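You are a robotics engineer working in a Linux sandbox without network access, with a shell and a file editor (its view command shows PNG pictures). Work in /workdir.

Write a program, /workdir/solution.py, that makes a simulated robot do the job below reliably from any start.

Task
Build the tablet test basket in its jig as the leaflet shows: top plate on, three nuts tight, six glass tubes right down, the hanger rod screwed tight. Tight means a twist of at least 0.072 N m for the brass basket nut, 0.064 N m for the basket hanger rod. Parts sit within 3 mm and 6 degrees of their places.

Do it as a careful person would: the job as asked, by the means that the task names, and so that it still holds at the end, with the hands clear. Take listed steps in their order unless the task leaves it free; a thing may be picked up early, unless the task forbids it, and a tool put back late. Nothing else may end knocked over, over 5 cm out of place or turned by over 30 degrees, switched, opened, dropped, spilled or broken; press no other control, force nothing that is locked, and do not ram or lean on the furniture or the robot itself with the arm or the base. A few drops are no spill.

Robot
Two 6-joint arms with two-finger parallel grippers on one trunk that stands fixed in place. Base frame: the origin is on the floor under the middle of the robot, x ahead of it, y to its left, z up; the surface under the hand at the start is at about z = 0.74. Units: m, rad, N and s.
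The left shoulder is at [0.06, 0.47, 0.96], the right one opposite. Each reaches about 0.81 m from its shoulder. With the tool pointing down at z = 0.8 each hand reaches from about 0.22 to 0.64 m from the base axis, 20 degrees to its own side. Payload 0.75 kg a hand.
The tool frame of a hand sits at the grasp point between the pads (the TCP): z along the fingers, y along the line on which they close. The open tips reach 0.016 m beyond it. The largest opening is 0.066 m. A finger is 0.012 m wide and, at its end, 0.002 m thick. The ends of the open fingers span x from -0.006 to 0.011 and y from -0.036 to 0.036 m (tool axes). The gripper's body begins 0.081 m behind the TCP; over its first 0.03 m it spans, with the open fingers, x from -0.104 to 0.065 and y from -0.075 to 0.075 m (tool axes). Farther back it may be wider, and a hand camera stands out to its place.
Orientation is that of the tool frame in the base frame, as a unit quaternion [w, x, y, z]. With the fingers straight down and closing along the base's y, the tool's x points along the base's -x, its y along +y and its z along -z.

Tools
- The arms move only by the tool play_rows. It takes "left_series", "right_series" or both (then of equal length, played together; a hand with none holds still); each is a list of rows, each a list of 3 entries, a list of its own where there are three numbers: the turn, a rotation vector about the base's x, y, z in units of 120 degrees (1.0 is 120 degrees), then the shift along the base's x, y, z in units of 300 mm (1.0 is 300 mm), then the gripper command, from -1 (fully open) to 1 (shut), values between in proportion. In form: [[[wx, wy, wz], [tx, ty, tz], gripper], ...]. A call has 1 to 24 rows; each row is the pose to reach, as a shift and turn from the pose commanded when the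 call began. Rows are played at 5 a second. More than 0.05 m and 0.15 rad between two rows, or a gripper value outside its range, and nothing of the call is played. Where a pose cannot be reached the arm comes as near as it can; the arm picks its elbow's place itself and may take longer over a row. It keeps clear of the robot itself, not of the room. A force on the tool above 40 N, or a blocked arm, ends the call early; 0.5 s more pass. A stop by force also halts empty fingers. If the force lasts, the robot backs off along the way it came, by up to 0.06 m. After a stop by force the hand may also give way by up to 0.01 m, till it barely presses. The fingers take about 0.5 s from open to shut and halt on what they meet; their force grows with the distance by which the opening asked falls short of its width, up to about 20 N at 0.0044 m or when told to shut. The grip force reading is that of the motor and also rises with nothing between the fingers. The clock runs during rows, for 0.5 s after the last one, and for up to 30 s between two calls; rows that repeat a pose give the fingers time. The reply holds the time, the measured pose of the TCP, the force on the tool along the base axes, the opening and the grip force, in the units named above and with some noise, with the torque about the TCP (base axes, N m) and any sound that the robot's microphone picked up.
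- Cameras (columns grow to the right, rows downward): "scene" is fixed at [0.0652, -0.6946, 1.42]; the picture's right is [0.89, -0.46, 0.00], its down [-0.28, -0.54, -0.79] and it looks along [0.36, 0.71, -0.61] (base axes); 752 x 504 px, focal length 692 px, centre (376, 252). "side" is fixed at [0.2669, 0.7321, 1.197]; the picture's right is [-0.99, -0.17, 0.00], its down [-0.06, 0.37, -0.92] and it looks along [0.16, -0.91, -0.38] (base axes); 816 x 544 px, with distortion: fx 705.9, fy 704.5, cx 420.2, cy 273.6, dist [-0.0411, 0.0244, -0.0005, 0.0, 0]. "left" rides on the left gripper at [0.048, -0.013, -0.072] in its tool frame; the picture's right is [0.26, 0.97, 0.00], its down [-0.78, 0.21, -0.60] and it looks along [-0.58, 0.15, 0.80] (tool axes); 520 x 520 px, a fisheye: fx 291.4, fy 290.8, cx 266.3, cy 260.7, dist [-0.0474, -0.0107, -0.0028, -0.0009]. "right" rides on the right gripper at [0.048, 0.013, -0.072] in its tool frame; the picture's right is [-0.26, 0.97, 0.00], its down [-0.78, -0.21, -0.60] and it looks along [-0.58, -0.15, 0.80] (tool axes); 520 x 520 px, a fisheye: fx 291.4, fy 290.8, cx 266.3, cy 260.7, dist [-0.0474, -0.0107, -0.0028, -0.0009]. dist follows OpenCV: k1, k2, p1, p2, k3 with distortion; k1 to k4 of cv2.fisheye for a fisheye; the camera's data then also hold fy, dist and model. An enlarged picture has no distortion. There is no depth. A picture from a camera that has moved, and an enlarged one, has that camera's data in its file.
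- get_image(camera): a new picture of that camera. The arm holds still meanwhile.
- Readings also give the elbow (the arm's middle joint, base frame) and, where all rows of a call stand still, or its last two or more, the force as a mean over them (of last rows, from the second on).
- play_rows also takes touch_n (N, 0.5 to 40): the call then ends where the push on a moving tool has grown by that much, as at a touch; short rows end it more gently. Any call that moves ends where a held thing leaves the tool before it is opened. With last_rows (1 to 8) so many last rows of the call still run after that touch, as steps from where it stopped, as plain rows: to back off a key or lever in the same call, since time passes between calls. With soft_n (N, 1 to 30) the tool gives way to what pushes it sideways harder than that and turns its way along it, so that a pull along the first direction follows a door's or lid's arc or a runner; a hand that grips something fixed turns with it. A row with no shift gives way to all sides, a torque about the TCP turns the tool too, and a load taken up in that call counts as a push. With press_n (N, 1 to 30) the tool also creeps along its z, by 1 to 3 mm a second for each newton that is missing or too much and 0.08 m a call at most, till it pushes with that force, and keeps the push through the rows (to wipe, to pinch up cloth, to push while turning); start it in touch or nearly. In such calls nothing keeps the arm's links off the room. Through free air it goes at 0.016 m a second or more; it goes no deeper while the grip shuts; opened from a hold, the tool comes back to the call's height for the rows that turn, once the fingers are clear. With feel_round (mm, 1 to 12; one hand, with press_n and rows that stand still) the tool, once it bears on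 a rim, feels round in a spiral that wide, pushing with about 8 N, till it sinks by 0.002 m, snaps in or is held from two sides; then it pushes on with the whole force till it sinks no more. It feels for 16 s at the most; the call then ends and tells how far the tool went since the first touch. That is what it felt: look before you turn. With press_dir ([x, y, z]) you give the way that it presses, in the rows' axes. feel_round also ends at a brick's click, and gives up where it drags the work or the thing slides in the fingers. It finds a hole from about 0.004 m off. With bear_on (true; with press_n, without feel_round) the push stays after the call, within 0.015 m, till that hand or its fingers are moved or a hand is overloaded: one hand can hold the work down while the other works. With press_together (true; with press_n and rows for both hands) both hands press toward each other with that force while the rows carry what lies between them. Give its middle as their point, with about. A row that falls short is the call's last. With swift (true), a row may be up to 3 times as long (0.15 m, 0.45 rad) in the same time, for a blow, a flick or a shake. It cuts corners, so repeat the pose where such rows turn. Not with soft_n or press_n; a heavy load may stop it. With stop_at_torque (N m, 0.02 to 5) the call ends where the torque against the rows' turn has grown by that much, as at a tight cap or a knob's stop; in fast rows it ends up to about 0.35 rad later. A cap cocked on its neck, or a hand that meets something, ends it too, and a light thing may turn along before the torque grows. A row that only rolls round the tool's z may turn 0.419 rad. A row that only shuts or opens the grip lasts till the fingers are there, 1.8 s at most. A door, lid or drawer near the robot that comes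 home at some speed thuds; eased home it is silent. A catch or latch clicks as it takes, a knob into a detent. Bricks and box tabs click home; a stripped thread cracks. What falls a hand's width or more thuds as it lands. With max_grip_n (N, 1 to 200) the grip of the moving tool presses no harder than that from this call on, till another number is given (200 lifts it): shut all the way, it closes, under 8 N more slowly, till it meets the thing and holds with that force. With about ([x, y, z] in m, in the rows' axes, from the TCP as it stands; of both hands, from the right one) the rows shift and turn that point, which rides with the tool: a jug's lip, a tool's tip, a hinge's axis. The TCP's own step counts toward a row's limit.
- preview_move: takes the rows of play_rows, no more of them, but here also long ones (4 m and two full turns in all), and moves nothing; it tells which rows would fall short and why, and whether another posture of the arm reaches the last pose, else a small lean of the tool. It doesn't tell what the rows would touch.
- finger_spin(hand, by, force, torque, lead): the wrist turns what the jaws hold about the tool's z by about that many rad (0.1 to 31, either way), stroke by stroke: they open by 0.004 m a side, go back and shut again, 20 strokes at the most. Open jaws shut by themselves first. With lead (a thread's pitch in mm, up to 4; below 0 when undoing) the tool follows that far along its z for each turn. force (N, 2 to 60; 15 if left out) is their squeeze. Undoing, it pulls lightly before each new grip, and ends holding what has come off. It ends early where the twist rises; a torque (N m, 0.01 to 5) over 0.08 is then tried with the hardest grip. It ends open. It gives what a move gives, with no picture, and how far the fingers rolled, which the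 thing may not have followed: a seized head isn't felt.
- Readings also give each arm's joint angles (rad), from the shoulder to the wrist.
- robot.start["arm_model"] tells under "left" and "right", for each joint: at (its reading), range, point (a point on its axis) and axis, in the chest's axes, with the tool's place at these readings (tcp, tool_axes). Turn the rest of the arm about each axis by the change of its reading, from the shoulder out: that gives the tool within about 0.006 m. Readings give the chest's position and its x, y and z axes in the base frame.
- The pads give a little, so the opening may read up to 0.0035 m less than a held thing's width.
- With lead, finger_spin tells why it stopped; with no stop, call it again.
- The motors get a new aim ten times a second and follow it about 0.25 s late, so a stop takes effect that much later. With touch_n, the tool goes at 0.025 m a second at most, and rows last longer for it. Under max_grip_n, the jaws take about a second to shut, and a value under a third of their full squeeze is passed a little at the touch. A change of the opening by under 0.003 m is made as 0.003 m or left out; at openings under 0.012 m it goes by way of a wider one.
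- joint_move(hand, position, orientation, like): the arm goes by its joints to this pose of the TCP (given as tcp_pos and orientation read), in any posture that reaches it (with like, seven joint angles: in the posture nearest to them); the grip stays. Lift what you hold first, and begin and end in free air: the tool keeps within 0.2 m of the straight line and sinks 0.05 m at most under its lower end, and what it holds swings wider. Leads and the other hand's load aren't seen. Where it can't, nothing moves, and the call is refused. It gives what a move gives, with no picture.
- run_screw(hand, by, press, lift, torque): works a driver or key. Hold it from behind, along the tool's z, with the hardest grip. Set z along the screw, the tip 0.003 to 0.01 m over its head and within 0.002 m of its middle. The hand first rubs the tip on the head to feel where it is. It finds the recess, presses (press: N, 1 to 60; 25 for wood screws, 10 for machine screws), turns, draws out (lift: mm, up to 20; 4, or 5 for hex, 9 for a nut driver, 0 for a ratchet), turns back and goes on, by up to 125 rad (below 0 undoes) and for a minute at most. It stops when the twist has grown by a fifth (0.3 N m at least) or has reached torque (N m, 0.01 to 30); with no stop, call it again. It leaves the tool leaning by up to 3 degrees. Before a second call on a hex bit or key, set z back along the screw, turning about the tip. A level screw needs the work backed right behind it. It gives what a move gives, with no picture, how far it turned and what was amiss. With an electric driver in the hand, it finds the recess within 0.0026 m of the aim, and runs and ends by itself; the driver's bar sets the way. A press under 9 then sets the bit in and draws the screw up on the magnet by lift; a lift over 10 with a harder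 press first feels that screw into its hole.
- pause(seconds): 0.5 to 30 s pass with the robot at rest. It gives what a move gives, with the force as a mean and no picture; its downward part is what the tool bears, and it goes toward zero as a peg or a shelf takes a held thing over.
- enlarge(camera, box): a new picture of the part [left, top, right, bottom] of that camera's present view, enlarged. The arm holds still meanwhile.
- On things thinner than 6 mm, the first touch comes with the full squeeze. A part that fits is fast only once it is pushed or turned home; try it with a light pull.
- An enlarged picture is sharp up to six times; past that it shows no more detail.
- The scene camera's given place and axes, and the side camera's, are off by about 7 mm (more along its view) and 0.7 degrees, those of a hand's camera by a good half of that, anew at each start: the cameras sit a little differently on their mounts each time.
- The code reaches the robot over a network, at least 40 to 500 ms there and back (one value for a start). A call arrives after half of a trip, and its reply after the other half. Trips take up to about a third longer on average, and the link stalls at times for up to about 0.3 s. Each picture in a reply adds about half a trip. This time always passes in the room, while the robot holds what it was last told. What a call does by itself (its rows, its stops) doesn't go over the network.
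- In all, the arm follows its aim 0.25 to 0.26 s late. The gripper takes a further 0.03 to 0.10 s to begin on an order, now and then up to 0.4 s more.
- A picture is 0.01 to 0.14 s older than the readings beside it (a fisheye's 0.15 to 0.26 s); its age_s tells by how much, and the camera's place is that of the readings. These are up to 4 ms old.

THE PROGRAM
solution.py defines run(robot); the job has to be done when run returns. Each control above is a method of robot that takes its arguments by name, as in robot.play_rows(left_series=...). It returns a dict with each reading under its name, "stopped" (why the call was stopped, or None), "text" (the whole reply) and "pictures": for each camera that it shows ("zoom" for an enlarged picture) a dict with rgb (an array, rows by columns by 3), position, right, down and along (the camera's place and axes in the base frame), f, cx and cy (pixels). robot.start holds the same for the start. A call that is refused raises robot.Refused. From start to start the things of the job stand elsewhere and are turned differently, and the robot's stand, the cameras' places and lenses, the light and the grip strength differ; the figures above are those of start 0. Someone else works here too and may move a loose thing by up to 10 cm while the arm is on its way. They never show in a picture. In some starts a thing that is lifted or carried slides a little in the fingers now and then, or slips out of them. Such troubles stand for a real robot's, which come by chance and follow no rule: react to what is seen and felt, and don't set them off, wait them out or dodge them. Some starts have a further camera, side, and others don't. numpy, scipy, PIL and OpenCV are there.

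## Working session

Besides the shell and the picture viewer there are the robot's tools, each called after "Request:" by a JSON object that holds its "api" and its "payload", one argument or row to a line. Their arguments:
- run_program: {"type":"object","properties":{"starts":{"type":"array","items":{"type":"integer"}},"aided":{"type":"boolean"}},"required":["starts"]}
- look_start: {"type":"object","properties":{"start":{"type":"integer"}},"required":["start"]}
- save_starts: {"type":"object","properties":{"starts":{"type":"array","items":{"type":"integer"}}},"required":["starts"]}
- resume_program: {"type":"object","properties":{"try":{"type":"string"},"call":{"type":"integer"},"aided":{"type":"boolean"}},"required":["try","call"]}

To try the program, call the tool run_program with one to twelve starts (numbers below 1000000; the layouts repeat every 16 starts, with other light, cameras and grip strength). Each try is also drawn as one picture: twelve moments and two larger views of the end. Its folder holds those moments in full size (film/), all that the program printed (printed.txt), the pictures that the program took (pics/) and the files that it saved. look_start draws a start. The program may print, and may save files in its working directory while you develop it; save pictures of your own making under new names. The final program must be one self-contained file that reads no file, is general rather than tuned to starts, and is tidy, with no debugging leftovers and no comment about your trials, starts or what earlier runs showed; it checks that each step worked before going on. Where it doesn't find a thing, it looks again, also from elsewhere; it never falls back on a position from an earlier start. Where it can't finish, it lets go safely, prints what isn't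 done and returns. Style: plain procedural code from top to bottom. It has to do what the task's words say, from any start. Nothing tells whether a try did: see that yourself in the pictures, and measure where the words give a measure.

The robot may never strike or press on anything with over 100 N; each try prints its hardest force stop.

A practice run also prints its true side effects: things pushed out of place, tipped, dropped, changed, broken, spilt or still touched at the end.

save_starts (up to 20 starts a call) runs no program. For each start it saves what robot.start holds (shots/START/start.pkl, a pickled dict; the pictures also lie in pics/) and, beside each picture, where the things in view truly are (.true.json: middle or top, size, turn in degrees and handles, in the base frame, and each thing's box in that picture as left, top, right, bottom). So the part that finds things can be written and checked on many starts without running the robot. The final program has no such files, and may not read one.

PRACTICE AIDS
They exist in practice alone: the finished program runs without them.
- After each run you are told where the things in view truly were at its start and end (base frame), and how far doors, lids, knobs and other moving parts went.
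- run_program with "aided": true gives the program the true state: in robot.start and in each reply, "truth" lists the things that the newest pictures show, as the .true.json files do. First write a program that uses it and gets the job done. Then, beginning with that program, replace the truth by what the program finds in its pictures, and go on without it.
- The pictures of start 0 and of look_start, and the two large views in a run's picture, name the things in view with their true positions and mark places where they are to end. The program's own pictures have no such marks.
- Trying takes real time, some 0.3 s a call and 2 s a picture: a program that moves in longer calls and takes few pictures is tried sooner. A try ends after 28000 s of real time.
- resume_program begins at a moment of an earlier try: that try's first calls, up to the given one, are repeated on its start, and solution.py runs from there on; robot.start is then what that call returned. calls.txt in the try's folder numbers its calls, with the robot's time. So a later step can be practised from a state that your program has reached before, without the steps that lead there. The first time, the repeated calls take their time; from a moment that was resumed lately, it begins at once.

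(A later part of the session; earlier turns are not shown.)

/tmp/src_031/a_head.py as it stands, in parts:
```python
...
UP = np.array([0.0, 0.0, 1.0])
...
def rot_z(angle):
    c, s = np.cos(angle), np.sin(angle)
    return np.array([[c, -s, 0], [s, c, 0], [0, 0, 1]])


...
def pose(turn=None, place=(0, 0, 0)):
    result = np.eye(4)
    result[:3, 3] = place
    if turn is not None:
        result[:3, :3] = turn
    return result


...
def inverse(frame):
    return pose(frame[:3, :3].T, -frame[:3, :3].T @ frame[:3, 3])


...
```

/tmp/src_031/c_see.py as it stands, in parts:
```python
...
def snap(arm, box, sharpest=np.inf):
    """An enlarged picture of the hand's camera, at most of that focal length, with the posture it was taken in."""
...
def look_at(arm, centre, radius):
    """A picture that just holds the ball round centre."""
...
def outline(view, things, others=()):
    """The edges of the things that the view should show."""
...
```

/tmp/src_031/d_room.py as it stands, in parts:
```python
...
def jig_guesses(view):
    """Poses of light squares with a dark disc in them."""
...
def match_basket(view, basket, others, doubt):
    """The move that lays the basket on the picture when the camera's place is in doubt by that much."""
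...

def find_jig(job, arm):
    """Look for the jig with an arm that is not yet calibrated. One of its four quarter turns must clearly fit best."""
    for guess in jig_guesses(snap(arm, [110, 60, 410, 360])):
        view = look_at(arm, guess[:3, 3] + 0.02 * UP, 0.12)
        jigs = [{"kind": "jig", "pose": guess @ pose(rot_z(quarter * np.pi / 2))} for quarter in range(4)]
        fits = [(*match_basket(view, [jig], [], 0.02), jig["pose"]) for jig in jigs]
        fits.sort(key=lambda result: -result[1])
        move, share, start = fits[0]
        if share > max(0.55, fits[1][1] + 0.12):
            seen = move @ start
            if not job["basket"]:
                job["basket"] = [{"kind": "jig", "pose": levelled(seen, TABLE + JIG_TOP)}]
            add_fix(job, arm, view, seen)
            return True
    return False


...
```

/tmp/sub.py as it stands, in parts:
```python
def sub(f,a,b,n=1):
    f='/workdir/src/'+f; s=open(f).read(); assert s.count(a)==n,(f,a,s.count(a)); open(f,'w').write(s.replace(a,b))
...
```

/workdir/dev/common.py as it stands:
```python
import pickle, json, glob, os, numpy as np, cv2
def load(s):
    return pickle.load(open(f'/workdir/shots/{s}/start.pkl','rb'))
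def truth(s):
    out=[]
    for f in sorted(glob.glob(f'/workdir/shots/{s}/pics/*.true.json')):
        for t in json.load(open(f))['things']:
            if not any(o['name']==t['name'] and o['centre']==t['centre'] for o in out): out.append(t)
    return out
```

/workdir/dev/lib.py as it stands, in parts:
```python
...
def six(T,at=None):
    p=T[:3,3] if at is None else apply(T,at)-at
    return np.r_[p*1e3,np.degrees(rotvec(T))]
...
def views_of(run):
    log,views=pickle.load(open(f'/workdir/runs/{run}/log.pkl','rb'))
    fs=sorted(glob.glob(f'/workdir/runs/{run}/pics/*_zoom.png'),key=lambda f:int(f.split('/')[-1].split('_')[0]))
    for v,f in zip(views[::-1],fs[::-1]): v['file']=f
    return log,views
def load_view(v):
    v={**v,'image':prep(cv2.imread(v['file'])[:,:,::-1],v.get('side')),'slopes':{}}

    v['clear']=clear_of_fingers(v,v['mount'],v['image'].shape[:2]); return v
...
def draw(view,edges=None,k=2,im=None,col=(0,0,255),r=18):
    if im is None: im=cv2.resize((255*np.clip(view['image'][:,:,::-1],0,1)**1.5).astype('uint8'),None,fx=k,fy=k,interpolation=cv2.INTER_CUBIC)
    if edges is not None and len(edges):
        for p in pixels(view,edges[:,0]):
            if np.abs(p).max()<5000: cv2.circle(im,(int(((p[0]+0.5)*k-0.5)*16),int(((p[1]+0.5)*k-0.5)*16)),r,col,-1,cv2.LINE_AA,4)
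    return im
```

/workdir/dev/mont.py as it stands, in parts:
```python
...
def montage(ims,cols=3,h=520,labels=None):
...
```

```bash
cd /workdir; cat dev/tr.py dev/wrap.py dev/full.py dev/mont.py; ls runs/032_start109 runs/032_start109/pics | head -120
```

```text
# tracing of the main functions
def _trace(name, after=None, before=None):
    f = globals()[name]
    def g(*a, **k):
        if before: before(*a, **k)
        r = f(*a, **k)
        if after: after(r, *a, **k)
        return r
    globals()[name] = g
def tell_plan(p, job, kind, things=True):
    if not things: return
    if p is None: say("PLAN", kind, "NONE"); return
    say("PLAN", kind, p["arm"]["hand"], "slide" if p.get("slide") else "final" if p["final"] else "relay" if p["goal"][2, 2] > 0.9 else "lay", "tilt %.0f cost %.1f" % (np.degrees(p["tilt"]), p["cost"]), "from", np.round(middle(p["thing"]) * 1e3), "to", np.round(p["goal"][:3, 3] * 1e3), "grip %.0f" % (grip_height(p["version"]) * 1e3))
def near_truth(kind, at=None):
    name = {"nut": "nut", "rod": "hanger rod", "tube": "glass", "plate": "top plate"}[kind]
    T = [t for t in DEV["last"].get("truth", DEV.get("truth", [])) if name in t["name"]]
    if at is not None: T = sorted(T, key=lambda t: length(np.array(t["centre"]) - at))[:1]
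    return [(t["centre"], t["yaw"], t["tilt"]) for t in T]
def shares(k):
    return ["%.2f" % l[3][2] for l in DEV["log"][-8:] if l[1] == "match"][-k:]
def checkpoint(job, *a):
    DEV["job"] = job
    if DEV["log"] and [l for l in DEV["log"] if l[1] in ("play_rows", "enlarge", "joint_move")]: save(job)
_trace("plan_move", tell_plan); _trace("plan_clearing", tell_plan)
_trace("prepare", before=lambda job: DEV.update(job=job))
_trace("carry_out", lambda r, job, plan: say("move_one", r), checkpoint)
_trace("screw_down", lambda r, job, thing: say("screw_down", r, near_truth(thing["kind"], middle(thing))), checkpoint)
_trace("find_again", lambda r, job, arm, thing: say("  find_again", None if r is None else six(r @ inverse(thing["pose"]), middle(thing)), shares(1)))
_trace("take_hold", lambda r, job, plan: say("  fetch", r, "w %.1f" % (plan["arm"]["width"] * 1e3), "g", DEV["last"][plan["arm"]["hand"] + "_grasp_force"], "F", plan["arm"]["force"]))
_trace("measure_held", lambda r, job, arm, view: say("    held", r, six(inverse(DEV["old"]) @ arm["held"]["pose"]), shares(2)), lambda job, arm, view: DEV.update(old=arm["held"]["pose"]))
_trace("sight_seat", lambda r, job, arm, seat: say("    seat", None if r is None else (six(inverse(seat) @ r), "part", six(inverse(r) @ in_hand(arm)["pose"])), shares(1)))
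_trace("lower", lambda r, arm, seat, height, *a: status(arm, "    lower %.1f %s" % (height * 1e3, near_truth(arm["held"]["kind"], middle(in_hand(arm))) if r > 0.0025 else ""), seat))
_trace("settle", lambda r, arm, tool, point, *a: say("    settle", r, (apply(located(arm), point) - apply(tool, point)) * 1e3))
_trace("pass_snag", lambda r, arm, seat, height: say("    snag %.0f" % (height * 1e3), r))
_trace("enter", lambda r, job, arm, *a: say("  enter", r, near_truth(arm["held"]["kind"], middle(in_hand(arm)))))
_trace("leave_on_table", lambda r, job, arm, place: say("  left", middle(job["loose"][-1]) * 1e3, near_truth(job["loose"][-1]["kind"], middle(job["loose"][-1]))))
_trace("inspect", lambda r, job, arm, thing: say("  inspect", None if r is None else six(inverse(thing["pose"]) @ r), shares(3), near_truth(thing["kind"], middle(thing))))
_trace("plan_strokes", lambda r, *a: say("STROKES", r and (r[0]["hand"], np.degrees(r[1:]))))
_trace("free_hand", before=lambda job, arm: say("  free_hand", arm["held"] and arm["held"]["kind"], "w %.1f" % (arm["width"] * 1e3)))
def _tell_stroke(r, arm, thing, tilt, start, end, *a):
    off = (apply(located(arm), PAD) - apply(hold_on(moved([thing], shift(z=end[1]))[0], r[0] if a else end[0], tilt), PAD)) * 1e3
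    say("    turn" if a else "    regrip", (round(start[0] - r[0], 2), r[1]) if a else r, "h %.1f" % (end[1] * 1e3), off, "w %.1f" % (arm["width"] * 1e3), "F", arm["force"], "Mz %.2f roll %.2f" % (arm["torque"][2], arm["torque"] @ located(arm)[:3, 2]), near_truth(thing["kind"], middle(thing)) if a else "")
_trace("regrip", _tell_stroke); _trace("stroke", _tell_stroke)
_trace("calibrate_arm", lambda r, job, arm: say("calibrated", arm["hand"], r, len(arm["fixes"])))


# ================= development wrapper =================
import pickle, time, os, traceback
np.set_printoptions(precision=2, suppress=True, linewidth=200)
DEV = {"n": 0, "log": [], "views": [], "time": 0, "verbose": False, "last": None}
def brief(r):
    return " / ".join(l for l in r["text"].split("\n") if l.strip() and not l.startswith(("left_", "right_", "chest", "time")))[:500]
class Proxy:
    def __init__(self, robot):
        self._r = robot; self.start = robot.start; self.Refused = robot.Refused; DEV["last"] = robot.start
    def __getattr__(self, name):
        f = getattr(self._r, name)
        def call(**kw):
            try:
                r = f(**kw)
            except self.Refused as e:
                say("  ! REFUSED", name, e); raise
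            DEV["n"] += 1; DEV["time"] = r.get("time", DEV["time"])
            if "left_tcp_pos" in r: DEV["last"] = r
            if r.get("truth"): DEV["truth"] = r["truth"]
            small = {k: v for k, v in r.items() if k != "pictures"}
            DEV["log"].append((DEV["n"], name, {k: v for k, v in kw.items() if not k.endswith("series")}, small))
            t = r.get("text", "").lower()
            if r.get("stopped") or "out of reach" in t or name == "finger_spin" or "feel_round" in kw or "sound" in t or "heard" in t:
                say("  !", name, r.get("stopped") or brief(r))
            return r
        return call
def say(*a):
    with open("dev.txt", "a") as f: print("[%d %.0fs cpu%.0f]" % (DEV["n"], DEV["time"], time.process_time()), *a, file=f)
_snap = snap
def snap(arm, box, *a):
    v = _snap(arm, box, *a); v["n"] = DEV["n"]; v["side"] = len(v["image"])
    DEV["views"].append({**{k: x for k, x in v.items() if k not in ("image", "slopes", "clear")}, "mount": arm["mount"], "hand": arm["hand"], "tag": DEV.get("tag"),
                         "held": arm["held"] and dict(arm["held"]), "tool": located(arm), "things": [dict(t) for t in DEV["job"]["basket"] + DEV["job"]["loose"]] if "job" in DEV else []})
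    return v
def six(T, at=None):
    p = T[:3, 3] if at is None else apply(T, at) - at
    return np.r_[p * 1e3, np.degrees(rotvec(T))]
_add_fix = add_fix
def add_fix(job, arm, view, seen):
    if DEV["verbose"]: say(arm["hand"], "fix", len(arm["fixes"]), six(inverse(job["basket"][0]["pose"]) @ seen))
    _add_fix(job, arm, view, seen)
_follow = follow
def follow(arm, path, *a, **k):
    ok = _follow(arm, path, *a, **k)
    DEV["log"].append((DEV["n"], "follow", arm["hand"], (path[-1], arm["q"].copy(), arm["command"].copy(), None, len(path), arm["held"] is not None)))
    return ok
_match = match
def match(views, things, others, spread, reach, pivot=None):
    move, share = _match(views, things, others, spread, reach, pivot)
    if DEV["verbose"]:
        p = things[0]["pose"] if pivot is None else pivot
        say("    match", things[0]["kind"], len(things), "share %.2f" % share, six(move, p[:3, 3]))
    if len(views) <= 2: DEV["log"].append((DEV["n"], "match", [v.get("n") for v in views], (moved(things, move), [dict(o) for o in others], share)))
    return move, share
_survey = survey
def survey(job):
    v, DEV["verbose"] = DEV["verbose"], False
    ok = _survey(job); DEV["verbose"] = v; ok = [t["kind"][0] for t in job["basket"]]
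    say("survey", ok, " ".join("%s(%.0f,%.0f%s)" % (t["kind"], *(middle(t)[:2] * 1e3), "" if upright(t) else ",lying") for t in job["loose"]))
    return ok
def strip(job):
    return {**job, "arms": [{**a, "robot": None} for a in job["arms"]]}
def save(job, name="", extra=None):
    pickle.dump((DEV["n"], strip(job), extra), open("job_%d.pkl" % DEV["n"], "wb")); say("SAVED", name)
def restore(robot, run, n):
    DEV["n"], job, extra = pickle.load(open("/workdir/runs/%s/job_%d.pkl" % (run, n), "rb"))
    for a in job["arms"]:
        a["robot"] = robot
        if a["hand"] + "_tcp_pos" in robot.start:
            old = a["q"]; take_reading(a, robot.start); say("restored", a["hand"], (a["q"] - old) * 1e3)
    DEV["job"] = job
    return job, extra
def status(arm, tag="", frame=None):
    T = located(arm) if not arm["held"] else in_hand(arm)["pose"]
    say(tag, arm["hand"], six(T if frame is None else inverse(frame) @ T), "w %.1f" % (arm["width"] * 1e3), "g", DEV["last"][arm["hand"] + "_grasp_force"], "F", arm["force"], "M", arm["torque"])
def tell_truth(*names):
    say("   truth", [(t["name"].split()[-1], t["centre"], t["yaw"], t["tilt"], {k: v for k, v in t.items() if k not in ("name", "centre", "yaw", "tilt", "size", "box", "foot_top_z")}) for t in DEV.get("truth", []) if any(n in t["name"] for n in names)])
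def run(robot):
    try:
        main(Proxy(robot))
    except Exception:
        say(traceback.format_exc()); print(traceback.format_exc())
    import resource; say("END rss %d MB" % (resource.getrusage(resource.RUSAGE_SELF).ru_maxrss // 1024))
    pickle.dump((DEV["log"], DEV["views"]), open("log.pkl", "wb"))
def main(robot):
    real_run(robot)
import sys,cv2,numpy as np
def montage(ims,cols=3,h=520,labels=None):
    out=[]
    for k,i in enumerate(ims):
        i=cv2.resize(i,(int(i.shape[1]*h/i.shape[0]),h),interpolation=cv2.INTER_AREA if i.shape[0]>h else cv2.INTER_CUBIC).copy()
        if labels: cv2.putText(i,labels[k],(5,18),0,0.55,(0,255,255),1,cv2.LINE_AA)
        out.append(i)
    rows=[np.hstack(out[k:k+cols]) for k in range(0,len(out),cols)]
    w=max(r.shape[1] for r in rows)
    return np.vstack([np.pad(r,((0,0),(0,w-r.shape[1]),(0,0))) for r in rows])
if __name__=='__main__':
    cols=int(sys.argv[2]); h=int(sys.argv[3]); fs=sys.argv[4:]
    cv2.imwrite(sys.argv[1],montage([cv2.imread(f) for f in fs],cols,h,[f.split('/')[-1][:-4] for f in fs]))
runs/032_start109:
calls.txt
dev.txt
film
film.png
log.pkl
pics
printed.txt
solution.py

runs/032_start109/pics:
000_left.json
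000_left.png
000_right.json
000_right.png
000_scene.json
000_scene.png
000_side.json
000_side.png
007_zoom.json
007_zoom.png
011_zoom.json
011_zoom.png
014_zoom.json
014_zoom.png
015_zoom.json
015_zoom.png
016_zoom.json
016_zoom.png
020_zoom.json
020_zoom.png
024_zoom.json
024_zoom.png
028_zoom.json
028_zoom.png
032_zoom.json
032_zoom.png
036_zoom.json
036_zoom.png
040_zoom.json
040_zoom.png
046_zoom.json
046_zoom.png
050_zoom.json
050_zoom.png
053_zoom.json
053_zoom.png
054_zoom.json
054_zoom.png
055_zoom.json
055_zoom.png
059_zoom.json
059_zoom.png
063_zoom.json
063_zoom.png
067_zoom.json
067_zoom.png
071_zoom.json
071_zoom.png
075_zoom.json
075_zoom.png
079_zoom.json
079_zoom.png
083_zoom.json
083_zoom.png
084_zoom.json
084_zoom.png
088_zoom.json
088_zoom.png
091_zoom.json
091_zoom.png
095_zoom.json
095_zoom.png
099_zoom.json
099_zoom.png
102_zoom.json
102_zoom.png
106_zoom.json
106_zoom.png
110_zoom.json
110_zoom.png
111_zoom.json
111_zoom.png
115_zoom.json
115_zoom.png
118_zoom.json
118_zoom.png
122_zoom.json
122_zoom.png
125_zoom.json
125_zoom.png
129_zoom.json
129_zoom.png
132_zoom.json
132_zoom.png
136_zoom.json
136_zoom.png
137_zoom.json
137_zoom.png
138_zoom.json
138_zoom.png
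139_zoom.json
139_zoom.png
143_zoom.json
143_zoom.png
144_zoom.json
144_zoom.png
147_zoom.json
147_zoom.png
151_zoom.json
151_zoom.png
154_zoom.json
154_zoom.png
157_zoom.json
157_zoom.png
161_zoom.json
161_zoom.png
164_zoom.json
164_zoom.png
168_zoom.json
```

```bash
cd /workdir/dev; cat > z1.py <<'E'
exec(open('lib.py').read())
run=sys.argv[1]
log,views=views_of(run)
V={v['n']:v for v in views}
ims=[];labs=[]
last={}
for l in log:
    if l[1]=='match':
        n=l[2][0]; last.setdefault(n,[]).append(l[3])
for n,ms in last.items():
    v=V[n]
    print(n,v['hand'],' '.join('%.2f'%m[2] for m in ms), six(ms[-1][0][0]['pose']))
    if len(ims)<20:
        vv=load_view(v); m=max(ms[1::2] or ms,key=lambda m:m[2])
        ims.append(draw(vv,outline(vv,m[0]),1,r=14)); labs.append('%d %s %.2f'%(n,v['hand'],m[2]))
cv2.imwrite('m.png',montage(ims,5,380,labs))
print(six(views[5]['mount']),six(views[-1]['mount']))
E
python3 z1.py 032_start109
```

```text
14 left 0.14 0.14 0.21 0.24 0.10 0.10 0.61 0.61 [ 495.55  -44.84  780.83    0.34   -4.71 -119.99]
17 left 0.60 0.60 [ 494.21  -40.89  749.51    0.6    -0.36 -119.44]
20 left 0.57 0.58 [ 493.52  -44.22  755.8    -0.1     0.16 -120.13]
23 left 0.52 0.52 [ 495.06  -44.72  756.66    0.08    0.1  -120.11]
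26 left 0.55 0.55 [ 495.81  -46.13  756.41    0.09    0.02 -119.95]
29 left 0.56 0.56 [ 494.55  -45.4   756.09   -0.15   -0.07 -120.03]
32 left 0.57 0.56 [ 494.81  -44.12  755.29   -0.1     0.13 -120.03]
45 right 0.79 0.79 0.42 0.42 0.58 0.58 0.25 0.25 [480.3  -18.87 774.29   0.01  -1.18 -92.89]
48 right 0.57 0.57 [ 473.85  -21.2   754.14   -0.62    0.52 -125.53]
51 right 0.54 0.54 [ 478.82  -24.42  756.69   -0.07    0.07 -121.7 ]
54 right 0.52 0.52 [ 479.65  -25.27  757.8     0.21   -0.08 -121.93]
57 right 0.51 0.51 [ 478.45  -24.21  757.06    0.01    0.03 -121.75]
60 right 0.56 0.56 [ 477.2   -24.42  756.79    0.04    0.02 -121.38]
63 right 0.51 0.50 [ 476.36  -21.24  755.92    0.13    0.36 -120.4 ]
67 right 0.75 0.75 0.19 0.19 0.53 0.53 0.41 0.42 [486.62 -12.49 760.73   1.11   2.35 -91.47]
70 right 0.56 0.57 [ 469.3   -15.4   751.59   -1.64    1.09 -124.87]
73 right 0.55 0.55 [ 477.48  -24.89  756.22   -0.29    1.16 -122.26]
76 right 0.52 0.51 [ 480.52  -34.73  757.84   -0.09    0.16 -123.79]
79 right 0.53 0.53 [ 471.94  -29.61  757.73   -0.59    1.67 -121.43]
82 right 0.55 0.56 [ 477.2   -25.07  759.59    1.07    0.66 -119.48]
85 right 0.51 0.50 [ 475.52  -16.79  756.57    0.42    0.77 -120.29]
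89 right 0.72 0.72 0.38 0.38 0.51 0.51 0.39 0.39 [479.97 -12.47 752.28   0.62   2.38 -91.25]
92 right 0.14 0.15 [ 470.08  -13.44  755.1    -0.37   -0.43 -122.95]
95 right 0.56 0.54 [ 485.82  -18.84  752.46   -1.8    -1.07 -131.49]
98 right 0.20 0.22 [ 484.52   -6.05  758.88    2.04    1.93 -125.27]
101 right 0.27 0.26 [ 481.72  -11.53  754.24    1.04    3.02 -124.55]
104 right 0.21 0.21 [ 465.29   -6.19  756.89    2.21    0.58 -125.21]
107 right 0.16 0.16 [ 464.69   -7.55  760.5    -0.56    1.85 -123.93]
111 right 0.10 0.10 0.08 0.09 0.13 0.13 0.12 0.12 [635.74 -95.2  776.4    0.57  -1.96 -89.95]
112 right 0.14 0.14 0.14 0.13 0.11 0.10 0.12 0.11 [736.28   1.11 739.5    0.16   0.49 -91.9 ]
113 right 0.10 0.10 0.09 0.09 0.10 0.10 0.13 0.12 [705.58 -46.02 776.26   1.26  -0.95 -95.4 ]
117 right 0.71 0.71 0.37 0.37 0.53 0.52 0.39 0.39 [488.16 -10.97 761.3    1.29   2.22 -91.47]
120 right 0.57 0.57 [ 477.59  -23.54  755.12   -0.45    1.69 -122.56]
123 right 0.54 0.53 [ 477.5   -24.7   754.07    0.24   -0.12 -121.91]
126 right 0.51 0.52 [ 476.63  -23.52  754.35    0.32    0.19 -121.76]
129 right 0.53 0.53 [ 476.99  -26.68  752.25    0.18   -0.58 -122.04]
132 right 0.54 0.54 [ 475.85  -26.92  752.69   -0.21   -0.24 -121.74]
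135 right 0.51 0.51 [ 476.63  -25.64  754.4    -0.26    0.03 -121.66]
139 right 0.77 0.79 0.51 0.51 0.60 0.60 0.47 0.48 [485.61 -13.54 759.23   1.15   2.28 -91.54]
143 right 0.04 0.05 [ 488.54  -31.77  744.41   -0.6     0.8  -118.88]
146 right 0.07 0.07 [ 470.03  -41.08  772.54   -0.83    1.04 -117.22]
149 right 0.10 0.10 [ 494.42  -36.16  768.87    0.01    1.98 -118.56]
152 right 0.09 0.08 [ 467.28  -10.31  764.25   -1.5     1.8  -120.28]
155 right 0.05 0.05 [ 486.47  -16.54  773.83    0.53    0.1  -115.37]
158 right 0.03 0.04 [ 472.94  -28.43  738.36   -1.04   -0.35 -125.71]
163 right 0.71 0.71 0.16 0.16 0.52 0.52 0.38 0.39 [480.27 -12.09 751.57   0.7    2.48 -91.09]
166 right 0.06 0.06 [ 487.53  -14.6   768.52   -0.19   -1.24 -115.02]
169 right 0.08 0.08 [ 490.48  -22.55  742.75    0.34    0.81 -122.26]
172 right 0.11 0.10 [ 481.58   -9.9   767.65    1.94    0.08 -118.37]
175 right 0.09 0.08 [ 477.75  -12.66  774.66    0.92    0.21 -118.24]
178 right 0.10 0.08 [ 461.21   -7.24  744.2     0.67    0.1  -116.68]
181 right 0.09 0.08 [ 491.79   -9.02  771.98   -1.73    0.29 -118.56]
186 right 0.07 0.07 0.05 0.05 0.06 0.05 0.07 0.07 [ 733.28 -208.22  743.58   -0.18    0.88  -86.07]
187 right 0.08 0.08 0.10 0.07 0.08 0.08 0.08 0.08 [ 562.06 -178.61  742.59   -1.73   -1.31  -78.27]
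188 right 0.05 0.05 0.08 0.08 0.07 0.07 0.05 0.05 [ 768.2  -282.98  760.07   -0.81   -0.53  -79.5 ]
192 right 0.67 0.67 0.34 0.33 0.49 0.49 0.37 0.37 [487.37  -9.16 760.02   1.55   2.13 -91.17]
195 right 0.56 0.56 [ 467.43  -20.42  749.28   -2.78    1.32 -125.49]
198 right 0.53 0.52 [ 476.28  -24.98  754.23   -0.16   -0.12 -122.11]
201 right 0.52 0.53 [ 476.48  -26.04  754.81    0.01   -0.12 -122.47]
204 right 0.55 0.56 [ 475.51  -26.13  753.53    0.01   -0.09 -122.12]
207 right 0.54 0.54 [ 477.28  -23.99  756.2     0.53    0.17 -120.33]
210 right 0.50 0.49 [ 476.79  -20.85  756.14    0.35    0.51 -120.27]
[ 48.96 -13.12 -71.28 -31.56 -23.77  72.27] [ 56.21  10.05 -79.32 -25.51 -33.47 101.06]
```

View /workdir/dev/m.png

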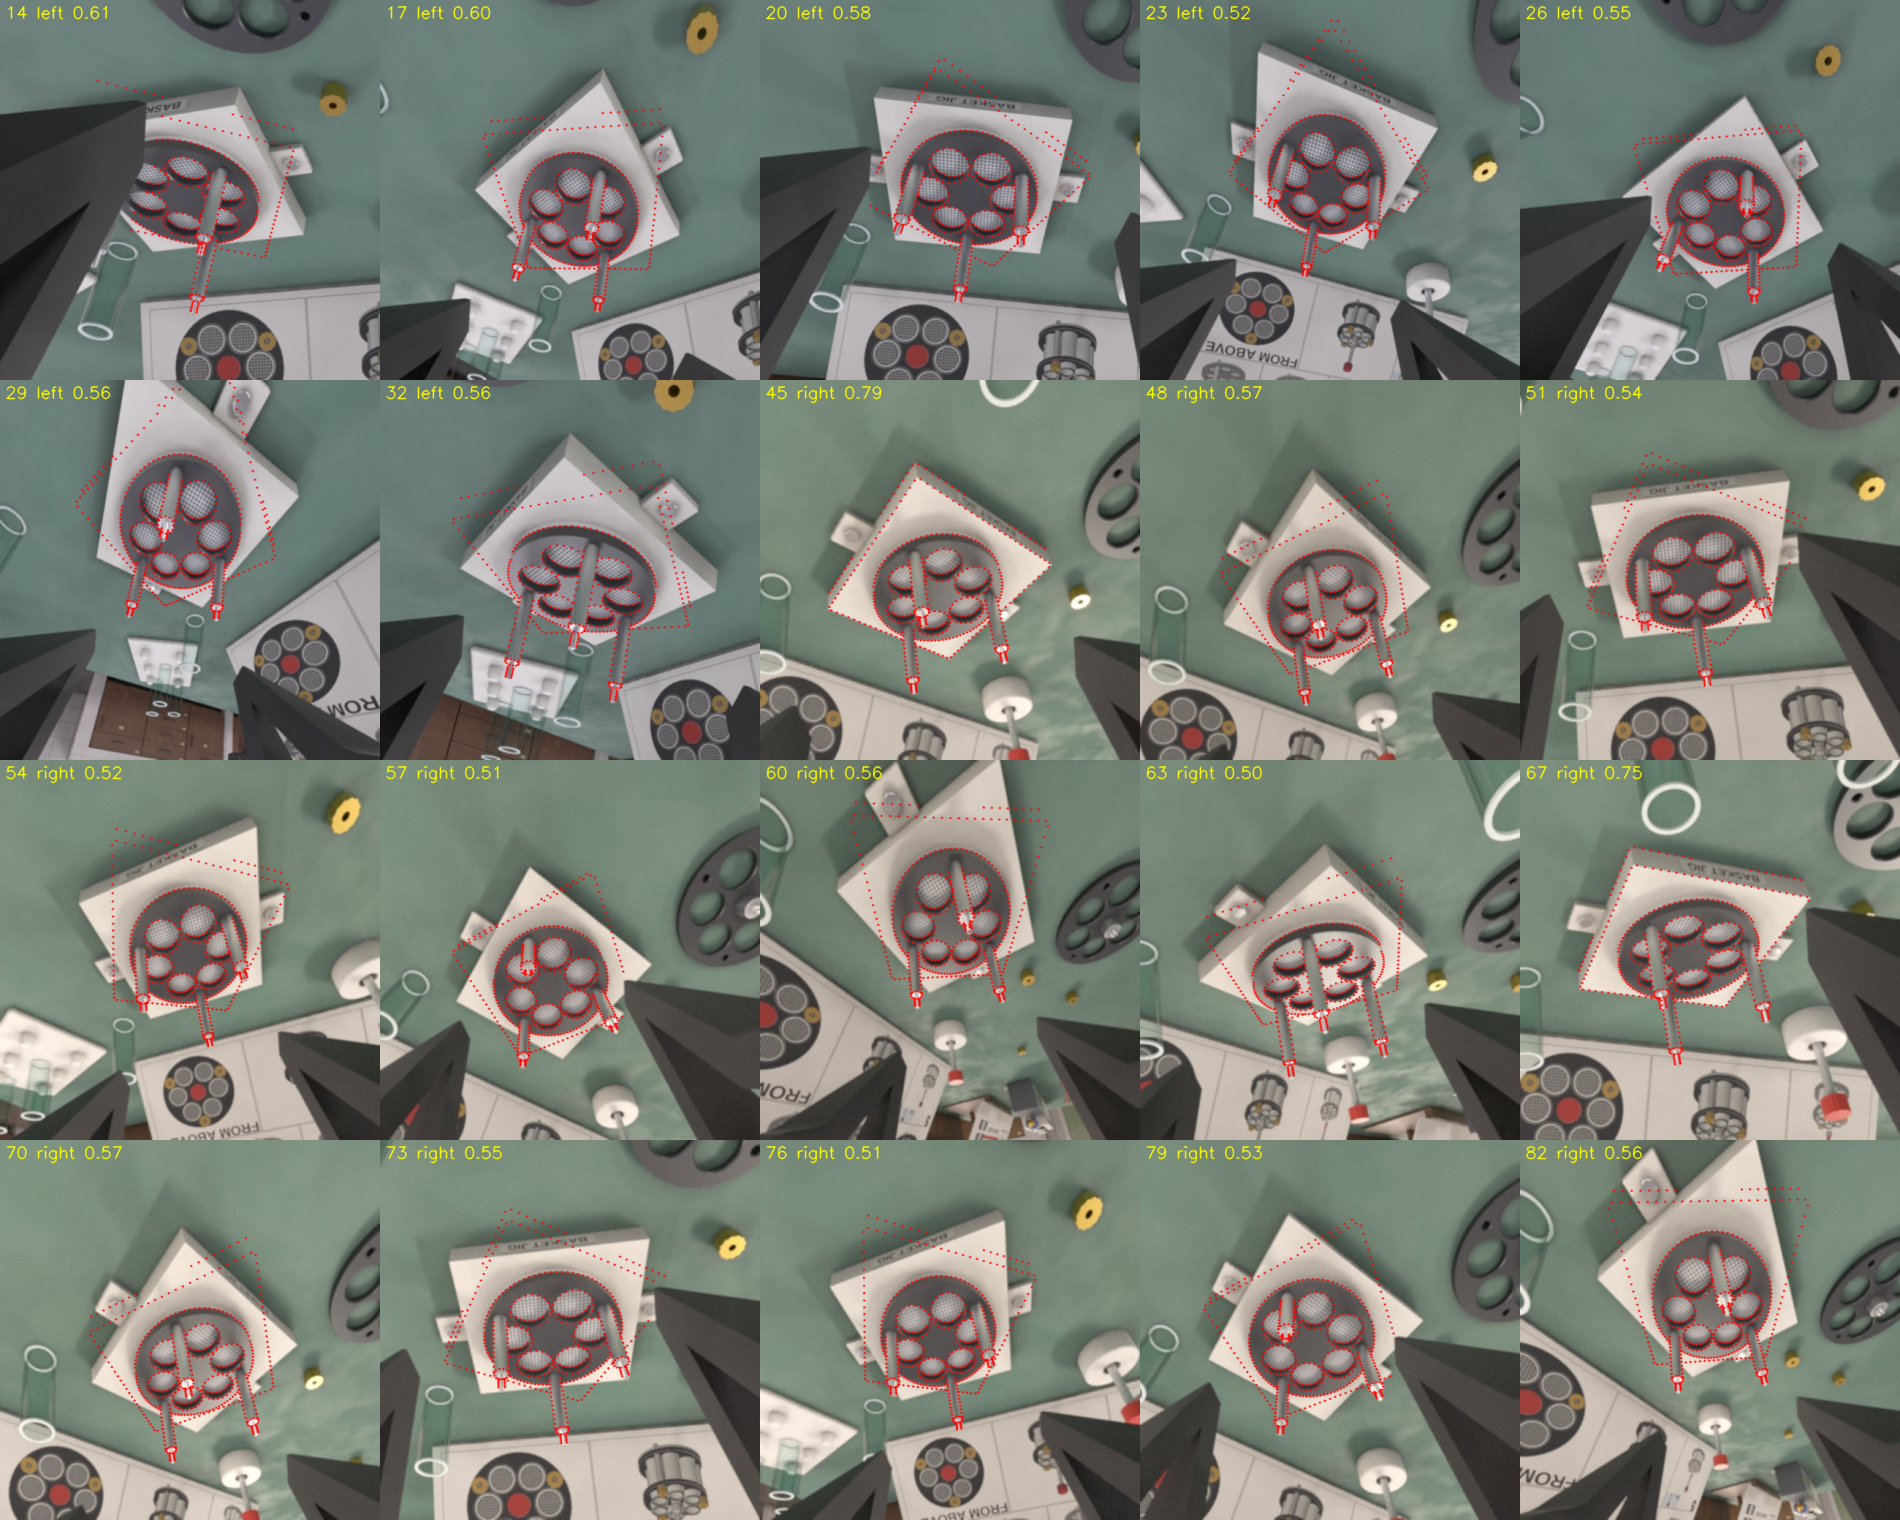

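```bash
cd /workdir/dev; cat /tmp/sub.py; cat > /tmp/e1.py <<'E'
exec(open('/tmp/sub.py').read())
sub('d_room.py','''def find_jig(job, arm):
    """Look for the jig with an arm that is not yet calibrated. One of its four quarter turns must clearly fit best."""
    for guess in jig_guesses(snap(arm, [110, 60, 410, 360])):
        view = look_at(arm, guess[:3, 3] + 0.02 * UP, 0.12)
        jigs = [{"kind": "jig", "pose": guess @ pose(rot_z(quarter * np.pi / 2))} for quarter in range(4)]
        fits = [(*match_basket(view, [jig], [], 0.02), jig["pose"]) for jig in jigs]
        fits.sort(key=lambda result: -result[1])
        move, share, start = fits[0]
        if share > max(0.55, fits[1][1] + 0.12):
            seen = move @ start
''','''def best_turn(view, start, count, doubt):
    """Fit the jig from that many equal turns of a pose. Returns the best pose, its share and the next best share."""
    jigs = [{"kind": "jig", "pose": start @ pose(rot_z(2 * np.pi * turn / count))} for turn in range(count)]
    fits = sorted([(*match_basket(view, [jig], [], doubt), jig["pose"]) for jig in jigs], key=lambda entry: -entry[1])
    return fits[0][0] @ fits[0][2], fits[0][1], fits[1][1]


def find_jig(job, arm):
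    """Look for the jig with an arm that is not yet calibrated.

    Its base looks alike every quarter of a turn and its posts every third of one, so one pose must clearly fit best.
    """
    for guess in jig_guesses(snap(arm, [110, 60, 410, 360])):
        view = look_at(arm, guess[:3, 3] + 0.02 * UP, 0.12)
        seen, _, other_quarter = best_turn(view, guess, 4, 0.02)
        seen, share, other_third = best_turn(view, seen, 3, 0.002)
        if share > max(0.55, other_quarter + 0.12, other_third + 0.06):
''')
E
python3 /tmp/e1.py
cat > z2.py <<'E'
exec(open('lib.py').read())
import os
for run in sorted(os.listdir('/workdir/runs')):
    if run<'024' or not os.path.exists(f'/workdir/runs/{run}/log.pkl'): continue
    try: log,views=views_of(run)
    except Exception as e: print(run,e); continue
    V={v['n']:v for v in views}; last={}
    for l in log:
        if l[1]=='match' and l[3][0][0]['kind']=='jig': last.setdefault(l[2][0],[]).append(l[3])
    out=[]
    for n,ms in last.items():
        if len(ms)==8 and n in V and 'file' in V[n] and n<200:
            q=sorted(ms[1::2],key=lambda m:-m[2])
            if q[0][2]<0.3: continue
            v=load_view(V[n]); seen,s,o=best_turn(v,q[0][0][0]['pose'],3,0.002)
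            out.append('%s q %.2f/%.2f t %.2f/%.2f turn %.0f%s'%(V[n]['hand'][0],q[0][2],q[1][2],s,o,six(inverse(q[0][0][0]['pose'])@seen)[5],'' if s>max(.55,q[1][2]+.12,o+.06) else ' REJ'))
    print(run,' | '.join(out),flush=True)
E
timeout 500 python3 z2.py
```

```text
def sub(f,a,b,n=1):
    f='/workdir/src/'+f; s=open(f).read(); assert s.count(a)==n,(f,a,s.count(a)); open(f,'w').write(s.replace(a,b))
def cut(f,a,b):
    s=open('/workdir/src/'+f).read(); i=s.index(a); return s[i:s.index(b,i)]
024_start13 l q 0.78/0.58 t 0.78/0.58 turn -0 | r q 0.82/0.55 t 0.82/0.61 turn 0
024_start16 l q 0.76/0.49 t 0.76/0.57 turn 0 | r q 0.81/0.57 t 0.81/0.60 turn -0
024_start18 l q 0.80/0.57 t 0.80/0.57 turn 0 | r q 0.73/0.48 t 0.73/0.57 turn -0
024_start19 l q 0.81/0.56 t 0.81/0.59 turn 0 | r q 0.73/0.50 t 0.72/0.57 turn -0
024_start21 l q 0.78/0.55 t 0.77/0.55 turn 0 | r q 0.82/0.78 t 0.83/0.52 turn 0 REJ
024_start22 l q 0.77/0.57 t 0.76/0.56 turn 0 | r q 0.82/0.56 t 0.82/0.62 turn 0
024_start24 l q 0.77/0.55 t 0.77/0.55 turn 0 | r q 0.87/0.81 t 0.87/0.46 turn 0 REJ
024_start25 l q 0.75/0.51 t 0.74/0.53 turn 0 | r q 0.81/0.54 t 0.81/0.62 turn -0
024_start30 l q 0.85/0.58 t 0.85/0.63 turn 0 | r q 0.77/0.59 t 0.77/0.54 turn 0
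024_start31 l q 0.82/0.58 t 0.82/0.60 turn 0 | r q 0.78/0.65 t 0.78/0.52 turn 0
026_start32 l q 0.79/0.53 t 0.79/0.54 turn -0 | r q 0.80/0.54 t 0.80/0.60 turn -0
026_start33 l q 0.78/0.54 t 0.77/0.54 turn -0 | r q 0.90/0.90 t 0.90/0.27 turn -0 REJ
026_start35 l q 0.74/0.52 t 0.74/0.56 turn 0 | r q 0.89/0.72 t 0.88/0.42 turn -0
026_start36 l q 0.80/0.55 t 0.80/0.59 turn -0 | r q 0.96/0.95 t 0.96/0.20 turn 0 REJ
026_start37 l q 0.80/0.56 t 0.80/0.58 turn 0 | r q 0.84/0.74 t 0.84/0.56 turn 0 REJ
026_start38 l q 0.85/0.63 t 0.85/0.61 turn -0 | r q 0.79/0.55 t 0.79/0.58 turn -0
026_start39 l q 0.97/0.96 t 0.97/0.29 turn 0 REJ | r q 0.72/0.52 t 0.72/0.56 turn -0
026_start41 l q 0.78/0.56 t 0.78/0.58 turn 0 | r q 0.79/0.52 t 0.79/0.62 turn 0
026_start42 l q 0.80/0.56 t 0.80/0.58 turn -0 | r q 0.89/0.72 t 0.89/0.49 turn 0
026_start43 l q 0.78/0.57 t 0.78/0.55 turn -0 | r q 0.83/0.59 t 0.83/0.62 turn 0
026_start44 l q 0.81/0.57 t 0.81/0.59 turn -0 | r q 0.82/0.64 t 0.82/0.57 turn -0
026_start48 l q 0.80/0.53 t 0.80/0.60 turn -0 | r q 0.80/0.55 t 0.80/0.60 turn -0
027_start49 l q 0.79/0.55 t 0.79/0.58 turn -0 | r q 0.80/0.79 t 0.80/0.29 turn -0 REJ
027_start50 l q 0.81/0.57 t 0.81/0.57 turn 0 | r q 0.57/0.57 t 0.57/0.08 turn -0 REJ | r q 0.45/0.45 t 0.45/0.16 turn 0 REJ
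027_start51 l q 0.85/0.57 t 0.85/0.62 turn -0 | r q 0.79/0.59 t 0.79/0.59 turn 0
027_start52 l q 0.79/0.55 t 0.78/0.58 turn 0 | r q 0.91/0.86 t 0.91/0.36 turn -0 REJ
027_start53 l q 0.79/0.57 t 0.78/0.57 turn 0 | r q 0.88/0.78 t 0.88/0.51 turn -0 REJ
027_start54 l q 0.72/0.55 t 0.73/0.54 turn -0 | r q 0.79/0.56 t 0.79/0.59 turn 0
027_start55 l q 1.00/1.00 t 1.00/0.27 turn -0 REJ | r q 0.79/0.56 t 0.80/0.59 turn 0
027_start56 l q 0.77/0.55 t 0.77/0.56 turn -0 | r q 0.84/0.78 t 0.84/0.48 turn -0 REJ
027_start57 l q 0.81/0.56 t 0.81/0.60 turn 0 | r q 0.79/0.55 t 0.79/0.60 turn 0
027_start61 l q 0.40/0.35 t 0.55/0.31 turn 1 REJ | l q 0.80/0.60 t 0.80/0.57 turn 0 | r q 0.78/0.53 t 0.78/0.61 turn 0
027_start62 l q 0.86/0.58 t 0.86/0.64 turn -0 | r q 0.84/0.66 t 0.83/0.58 turn -0
027_start63 l q 0.66/0.50 t 0.66/0.49 turn -0 | r q 0.80/0.66 t 0.80/0.49 turn 0
028_start64 l q 0.83/0.57 t 0.83/0.59 turn -0 | r q 0.76/0.56 t 0.76/0.57 turn -0
028_start65 l q 0.77/0.55 t 0.78/0.58 turn -0 | r q 0.78/0.60 t 0.78/0.59 turn 0
028_start66 l q 0.81/0.57 t 0.81/0.58 turn 0 | r q 0.82/0.62 t 0.82/0.61 turn 0
028_start67 l q 0.76/0.55 t 0.77/0.58 turn -0 | r q 0.76/0.57 t 0.76/0.57 turn 0
028_start68 l q 0.81/0.56 t 0.81/0.59 turn 0 | r q 0.80/0.60 t 0.80/0.59 turn 0
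028_start69 l q 0.74/0.55 t 0.74/0.54 turn -0 | r q 0.73/0.54 t 0.73/0.53 turn -0
028_start70 l q 0.81/0.62 t 0.81/0.58 turn -0 | r q 0.74/0.53 t 0.73/0.52 turn 0
028_start71 l q 1.00/1.00 t 1.00/0.25 turn -0 REJ | l q 0.80/0.56 t 0.80/0.61 turn -0 | r q 0.77/0.56 t 0.77/0.57 turn -0
028_start73 l q 0.85/0.58 t 0.85/0.63 turn 0 | r q 0.74/0.55 t 0.73/0.56 turn -0
028_start74 l q 0.77/0.57 t 0.77/0.56 turn 0 | r q 0.77/0.56 t 0.77/0.57 turn -0
028_start76 l q 0.79/0.55 t 0.79/0.54 turn -0 | r q 0.76/0.55 t 0.76/0.54 turn 0
028_start78 l q 0.83/0.57 t 0.83/0.60 turn -0 | r q 0.77/0.54 t 0.77/0.57 turn 0
029_start38 l q 0.85/0.63 t 0.86/0.61 turn -0 | r q 0.77/0.58 t 0.77/0.57 turn -0
029_start44 l q 0.83/0.57 t 0.83/0.61 turn 0 | r q 0.80/0.60 t 0.80/0.59 turn 0
029_start73 l q 0.85/0.58 t 0.85/0.63 turn 0 | r q 0.74/0.54 t 0.74/0.57 turn -0
030_start31 l q 0.80/0.58 t 0.80/0.59 turn 0 | r q 0.73/0.55 t 0.73/0.52 turn 0
030_start38 l q 0.87/0.64 t 0.87/0.62 turn -0 | r q 0.77/0.58 t 0.77/0.57 turn -0
030_start44 l q 0.81/0.57 t 0.81/0.59 turn 0 | r q 0.83/0.61 t 0.83/0.60 turn 0
030_start64 l q 0.82/0.59 t 0.83/0.59 turn 0 | r q 0.77/0.55 t 0.77/0.58 turn 0
030_start65 l q 0.79/0.54 t 0.79/0.58 turn -0 | r q 0.79/0.60 t 0.80/0.59 turn -0
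030_start66 l q 0.82/0.57 t 0.82/0.59 turn -0 | r q 0.82/0.62 t 0.82/0.61 turn 0
030_start67 l q 0.76/0.54 t 0.76/0.57 turn 0 | r q 0.76/0.57 t 0.76/0.57 turn 0
030_start69 l q 0.75/0.56 t 0.75/0.55 turn 0 | r q 0.72/0.54 t 0.72/0.51 turn 0
030_start71 l q 1.00/1.00 t 1.00/0.24 turn -0 REJ | l q 0.80/0.57 t 0.81/0.61 turn -0 | r q 0.77/0.55 t 0.77/0.57 turn 0
030_start73 l q 0.84/0.58 t 0.84/0.64 turn 0 | r q 0.75/0.54 t 0.75/0.57 turn -0
030_start74 l q 0.77/0.57 t 0.77/0.54 turn -0 | r q 0.77/0.56 t 0.77/0.58 turn -0
030_start76 l q 0.79/0.56 t 0.79/0.56 turn -0 | r q 0.74/0.55 t 0.74/0.54 turn -0
032_start103 l q 0.89/0.75 t 0.90/0.48 turn -0 | r q 0.78/0.55 t 0.78/0.56 turn 0
032_start104 l q 0.63/0.48 t 0.63/0.49 turn 0 | r q 0.78/0.57 t 0.77/0.58 turn 0
032_start105 l q 0.82/0.56 t 0.82/0.60 turn 0 | r q 0.74/0.54 t 0.74/0.54 turn 0
032_start109 l q 0.61/0.24 t 0.81/0.61 turn 120 | r q 0.79/0.58 t 0.78/0.57 turn 0 | r q 0.75/0.53 t 0.75/0.55 turn 0 | r q 0.72/0.51 t 0.71/0.53 turn 0 | r q 0.71/0.52 t 0.71/0.51 turn -0 | r q 0.79/0.60 t 0.78/0.50 turn 0 | r q 0.71/0.52 t 0.71/0.53 turn 0 | r q 0.67/0.49 t 0.67/0.51 turn 0
032_start110 l q 0.86/0.60 t 0.86/0.64 turn -0 | r q 0.78/0.57 t 0.78/0.57 turn -0
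032_start83 l q 0.82/0.57 t 0.82/0.60 turn 0 | r q 0.78/0.59 t 0.78/0.59 turn -0
032_start85 l q 0.79/0.57 t 0.80/0.58 turn -0 | r q 0.74/0.53 t 0.73/0.57 turn 0
032_start86 l q 0.73/0.55 t 0.74/0.55 turn 0 | r q 0.81/0.59 t 0.81/0.59 turn -0
032_start87 l q 0.97/0.97 t 0.97/0.23 turn 0 REJ | l q 0.67/0.50 t 0.67/0.51 turn 0 | r q 0.72/0.53 t 0.72/0.55 turn -0
032_start88 l q 0.79/0.56 t 0.79/0.58 turn -0 | r q 0.80/0.59 t 0.80/0.62 turn -0
032_start91 l q 0.83/0.58 t 0.83/0.63 turn -0 | r q 0.81/0.61 t 0.81/0.61 turn 0
032_start96 l q 0.83/0.54 t 0.83/0.64 turn -0 | r q 0.78/0.54 t 0.78/0.58 turn 0
```

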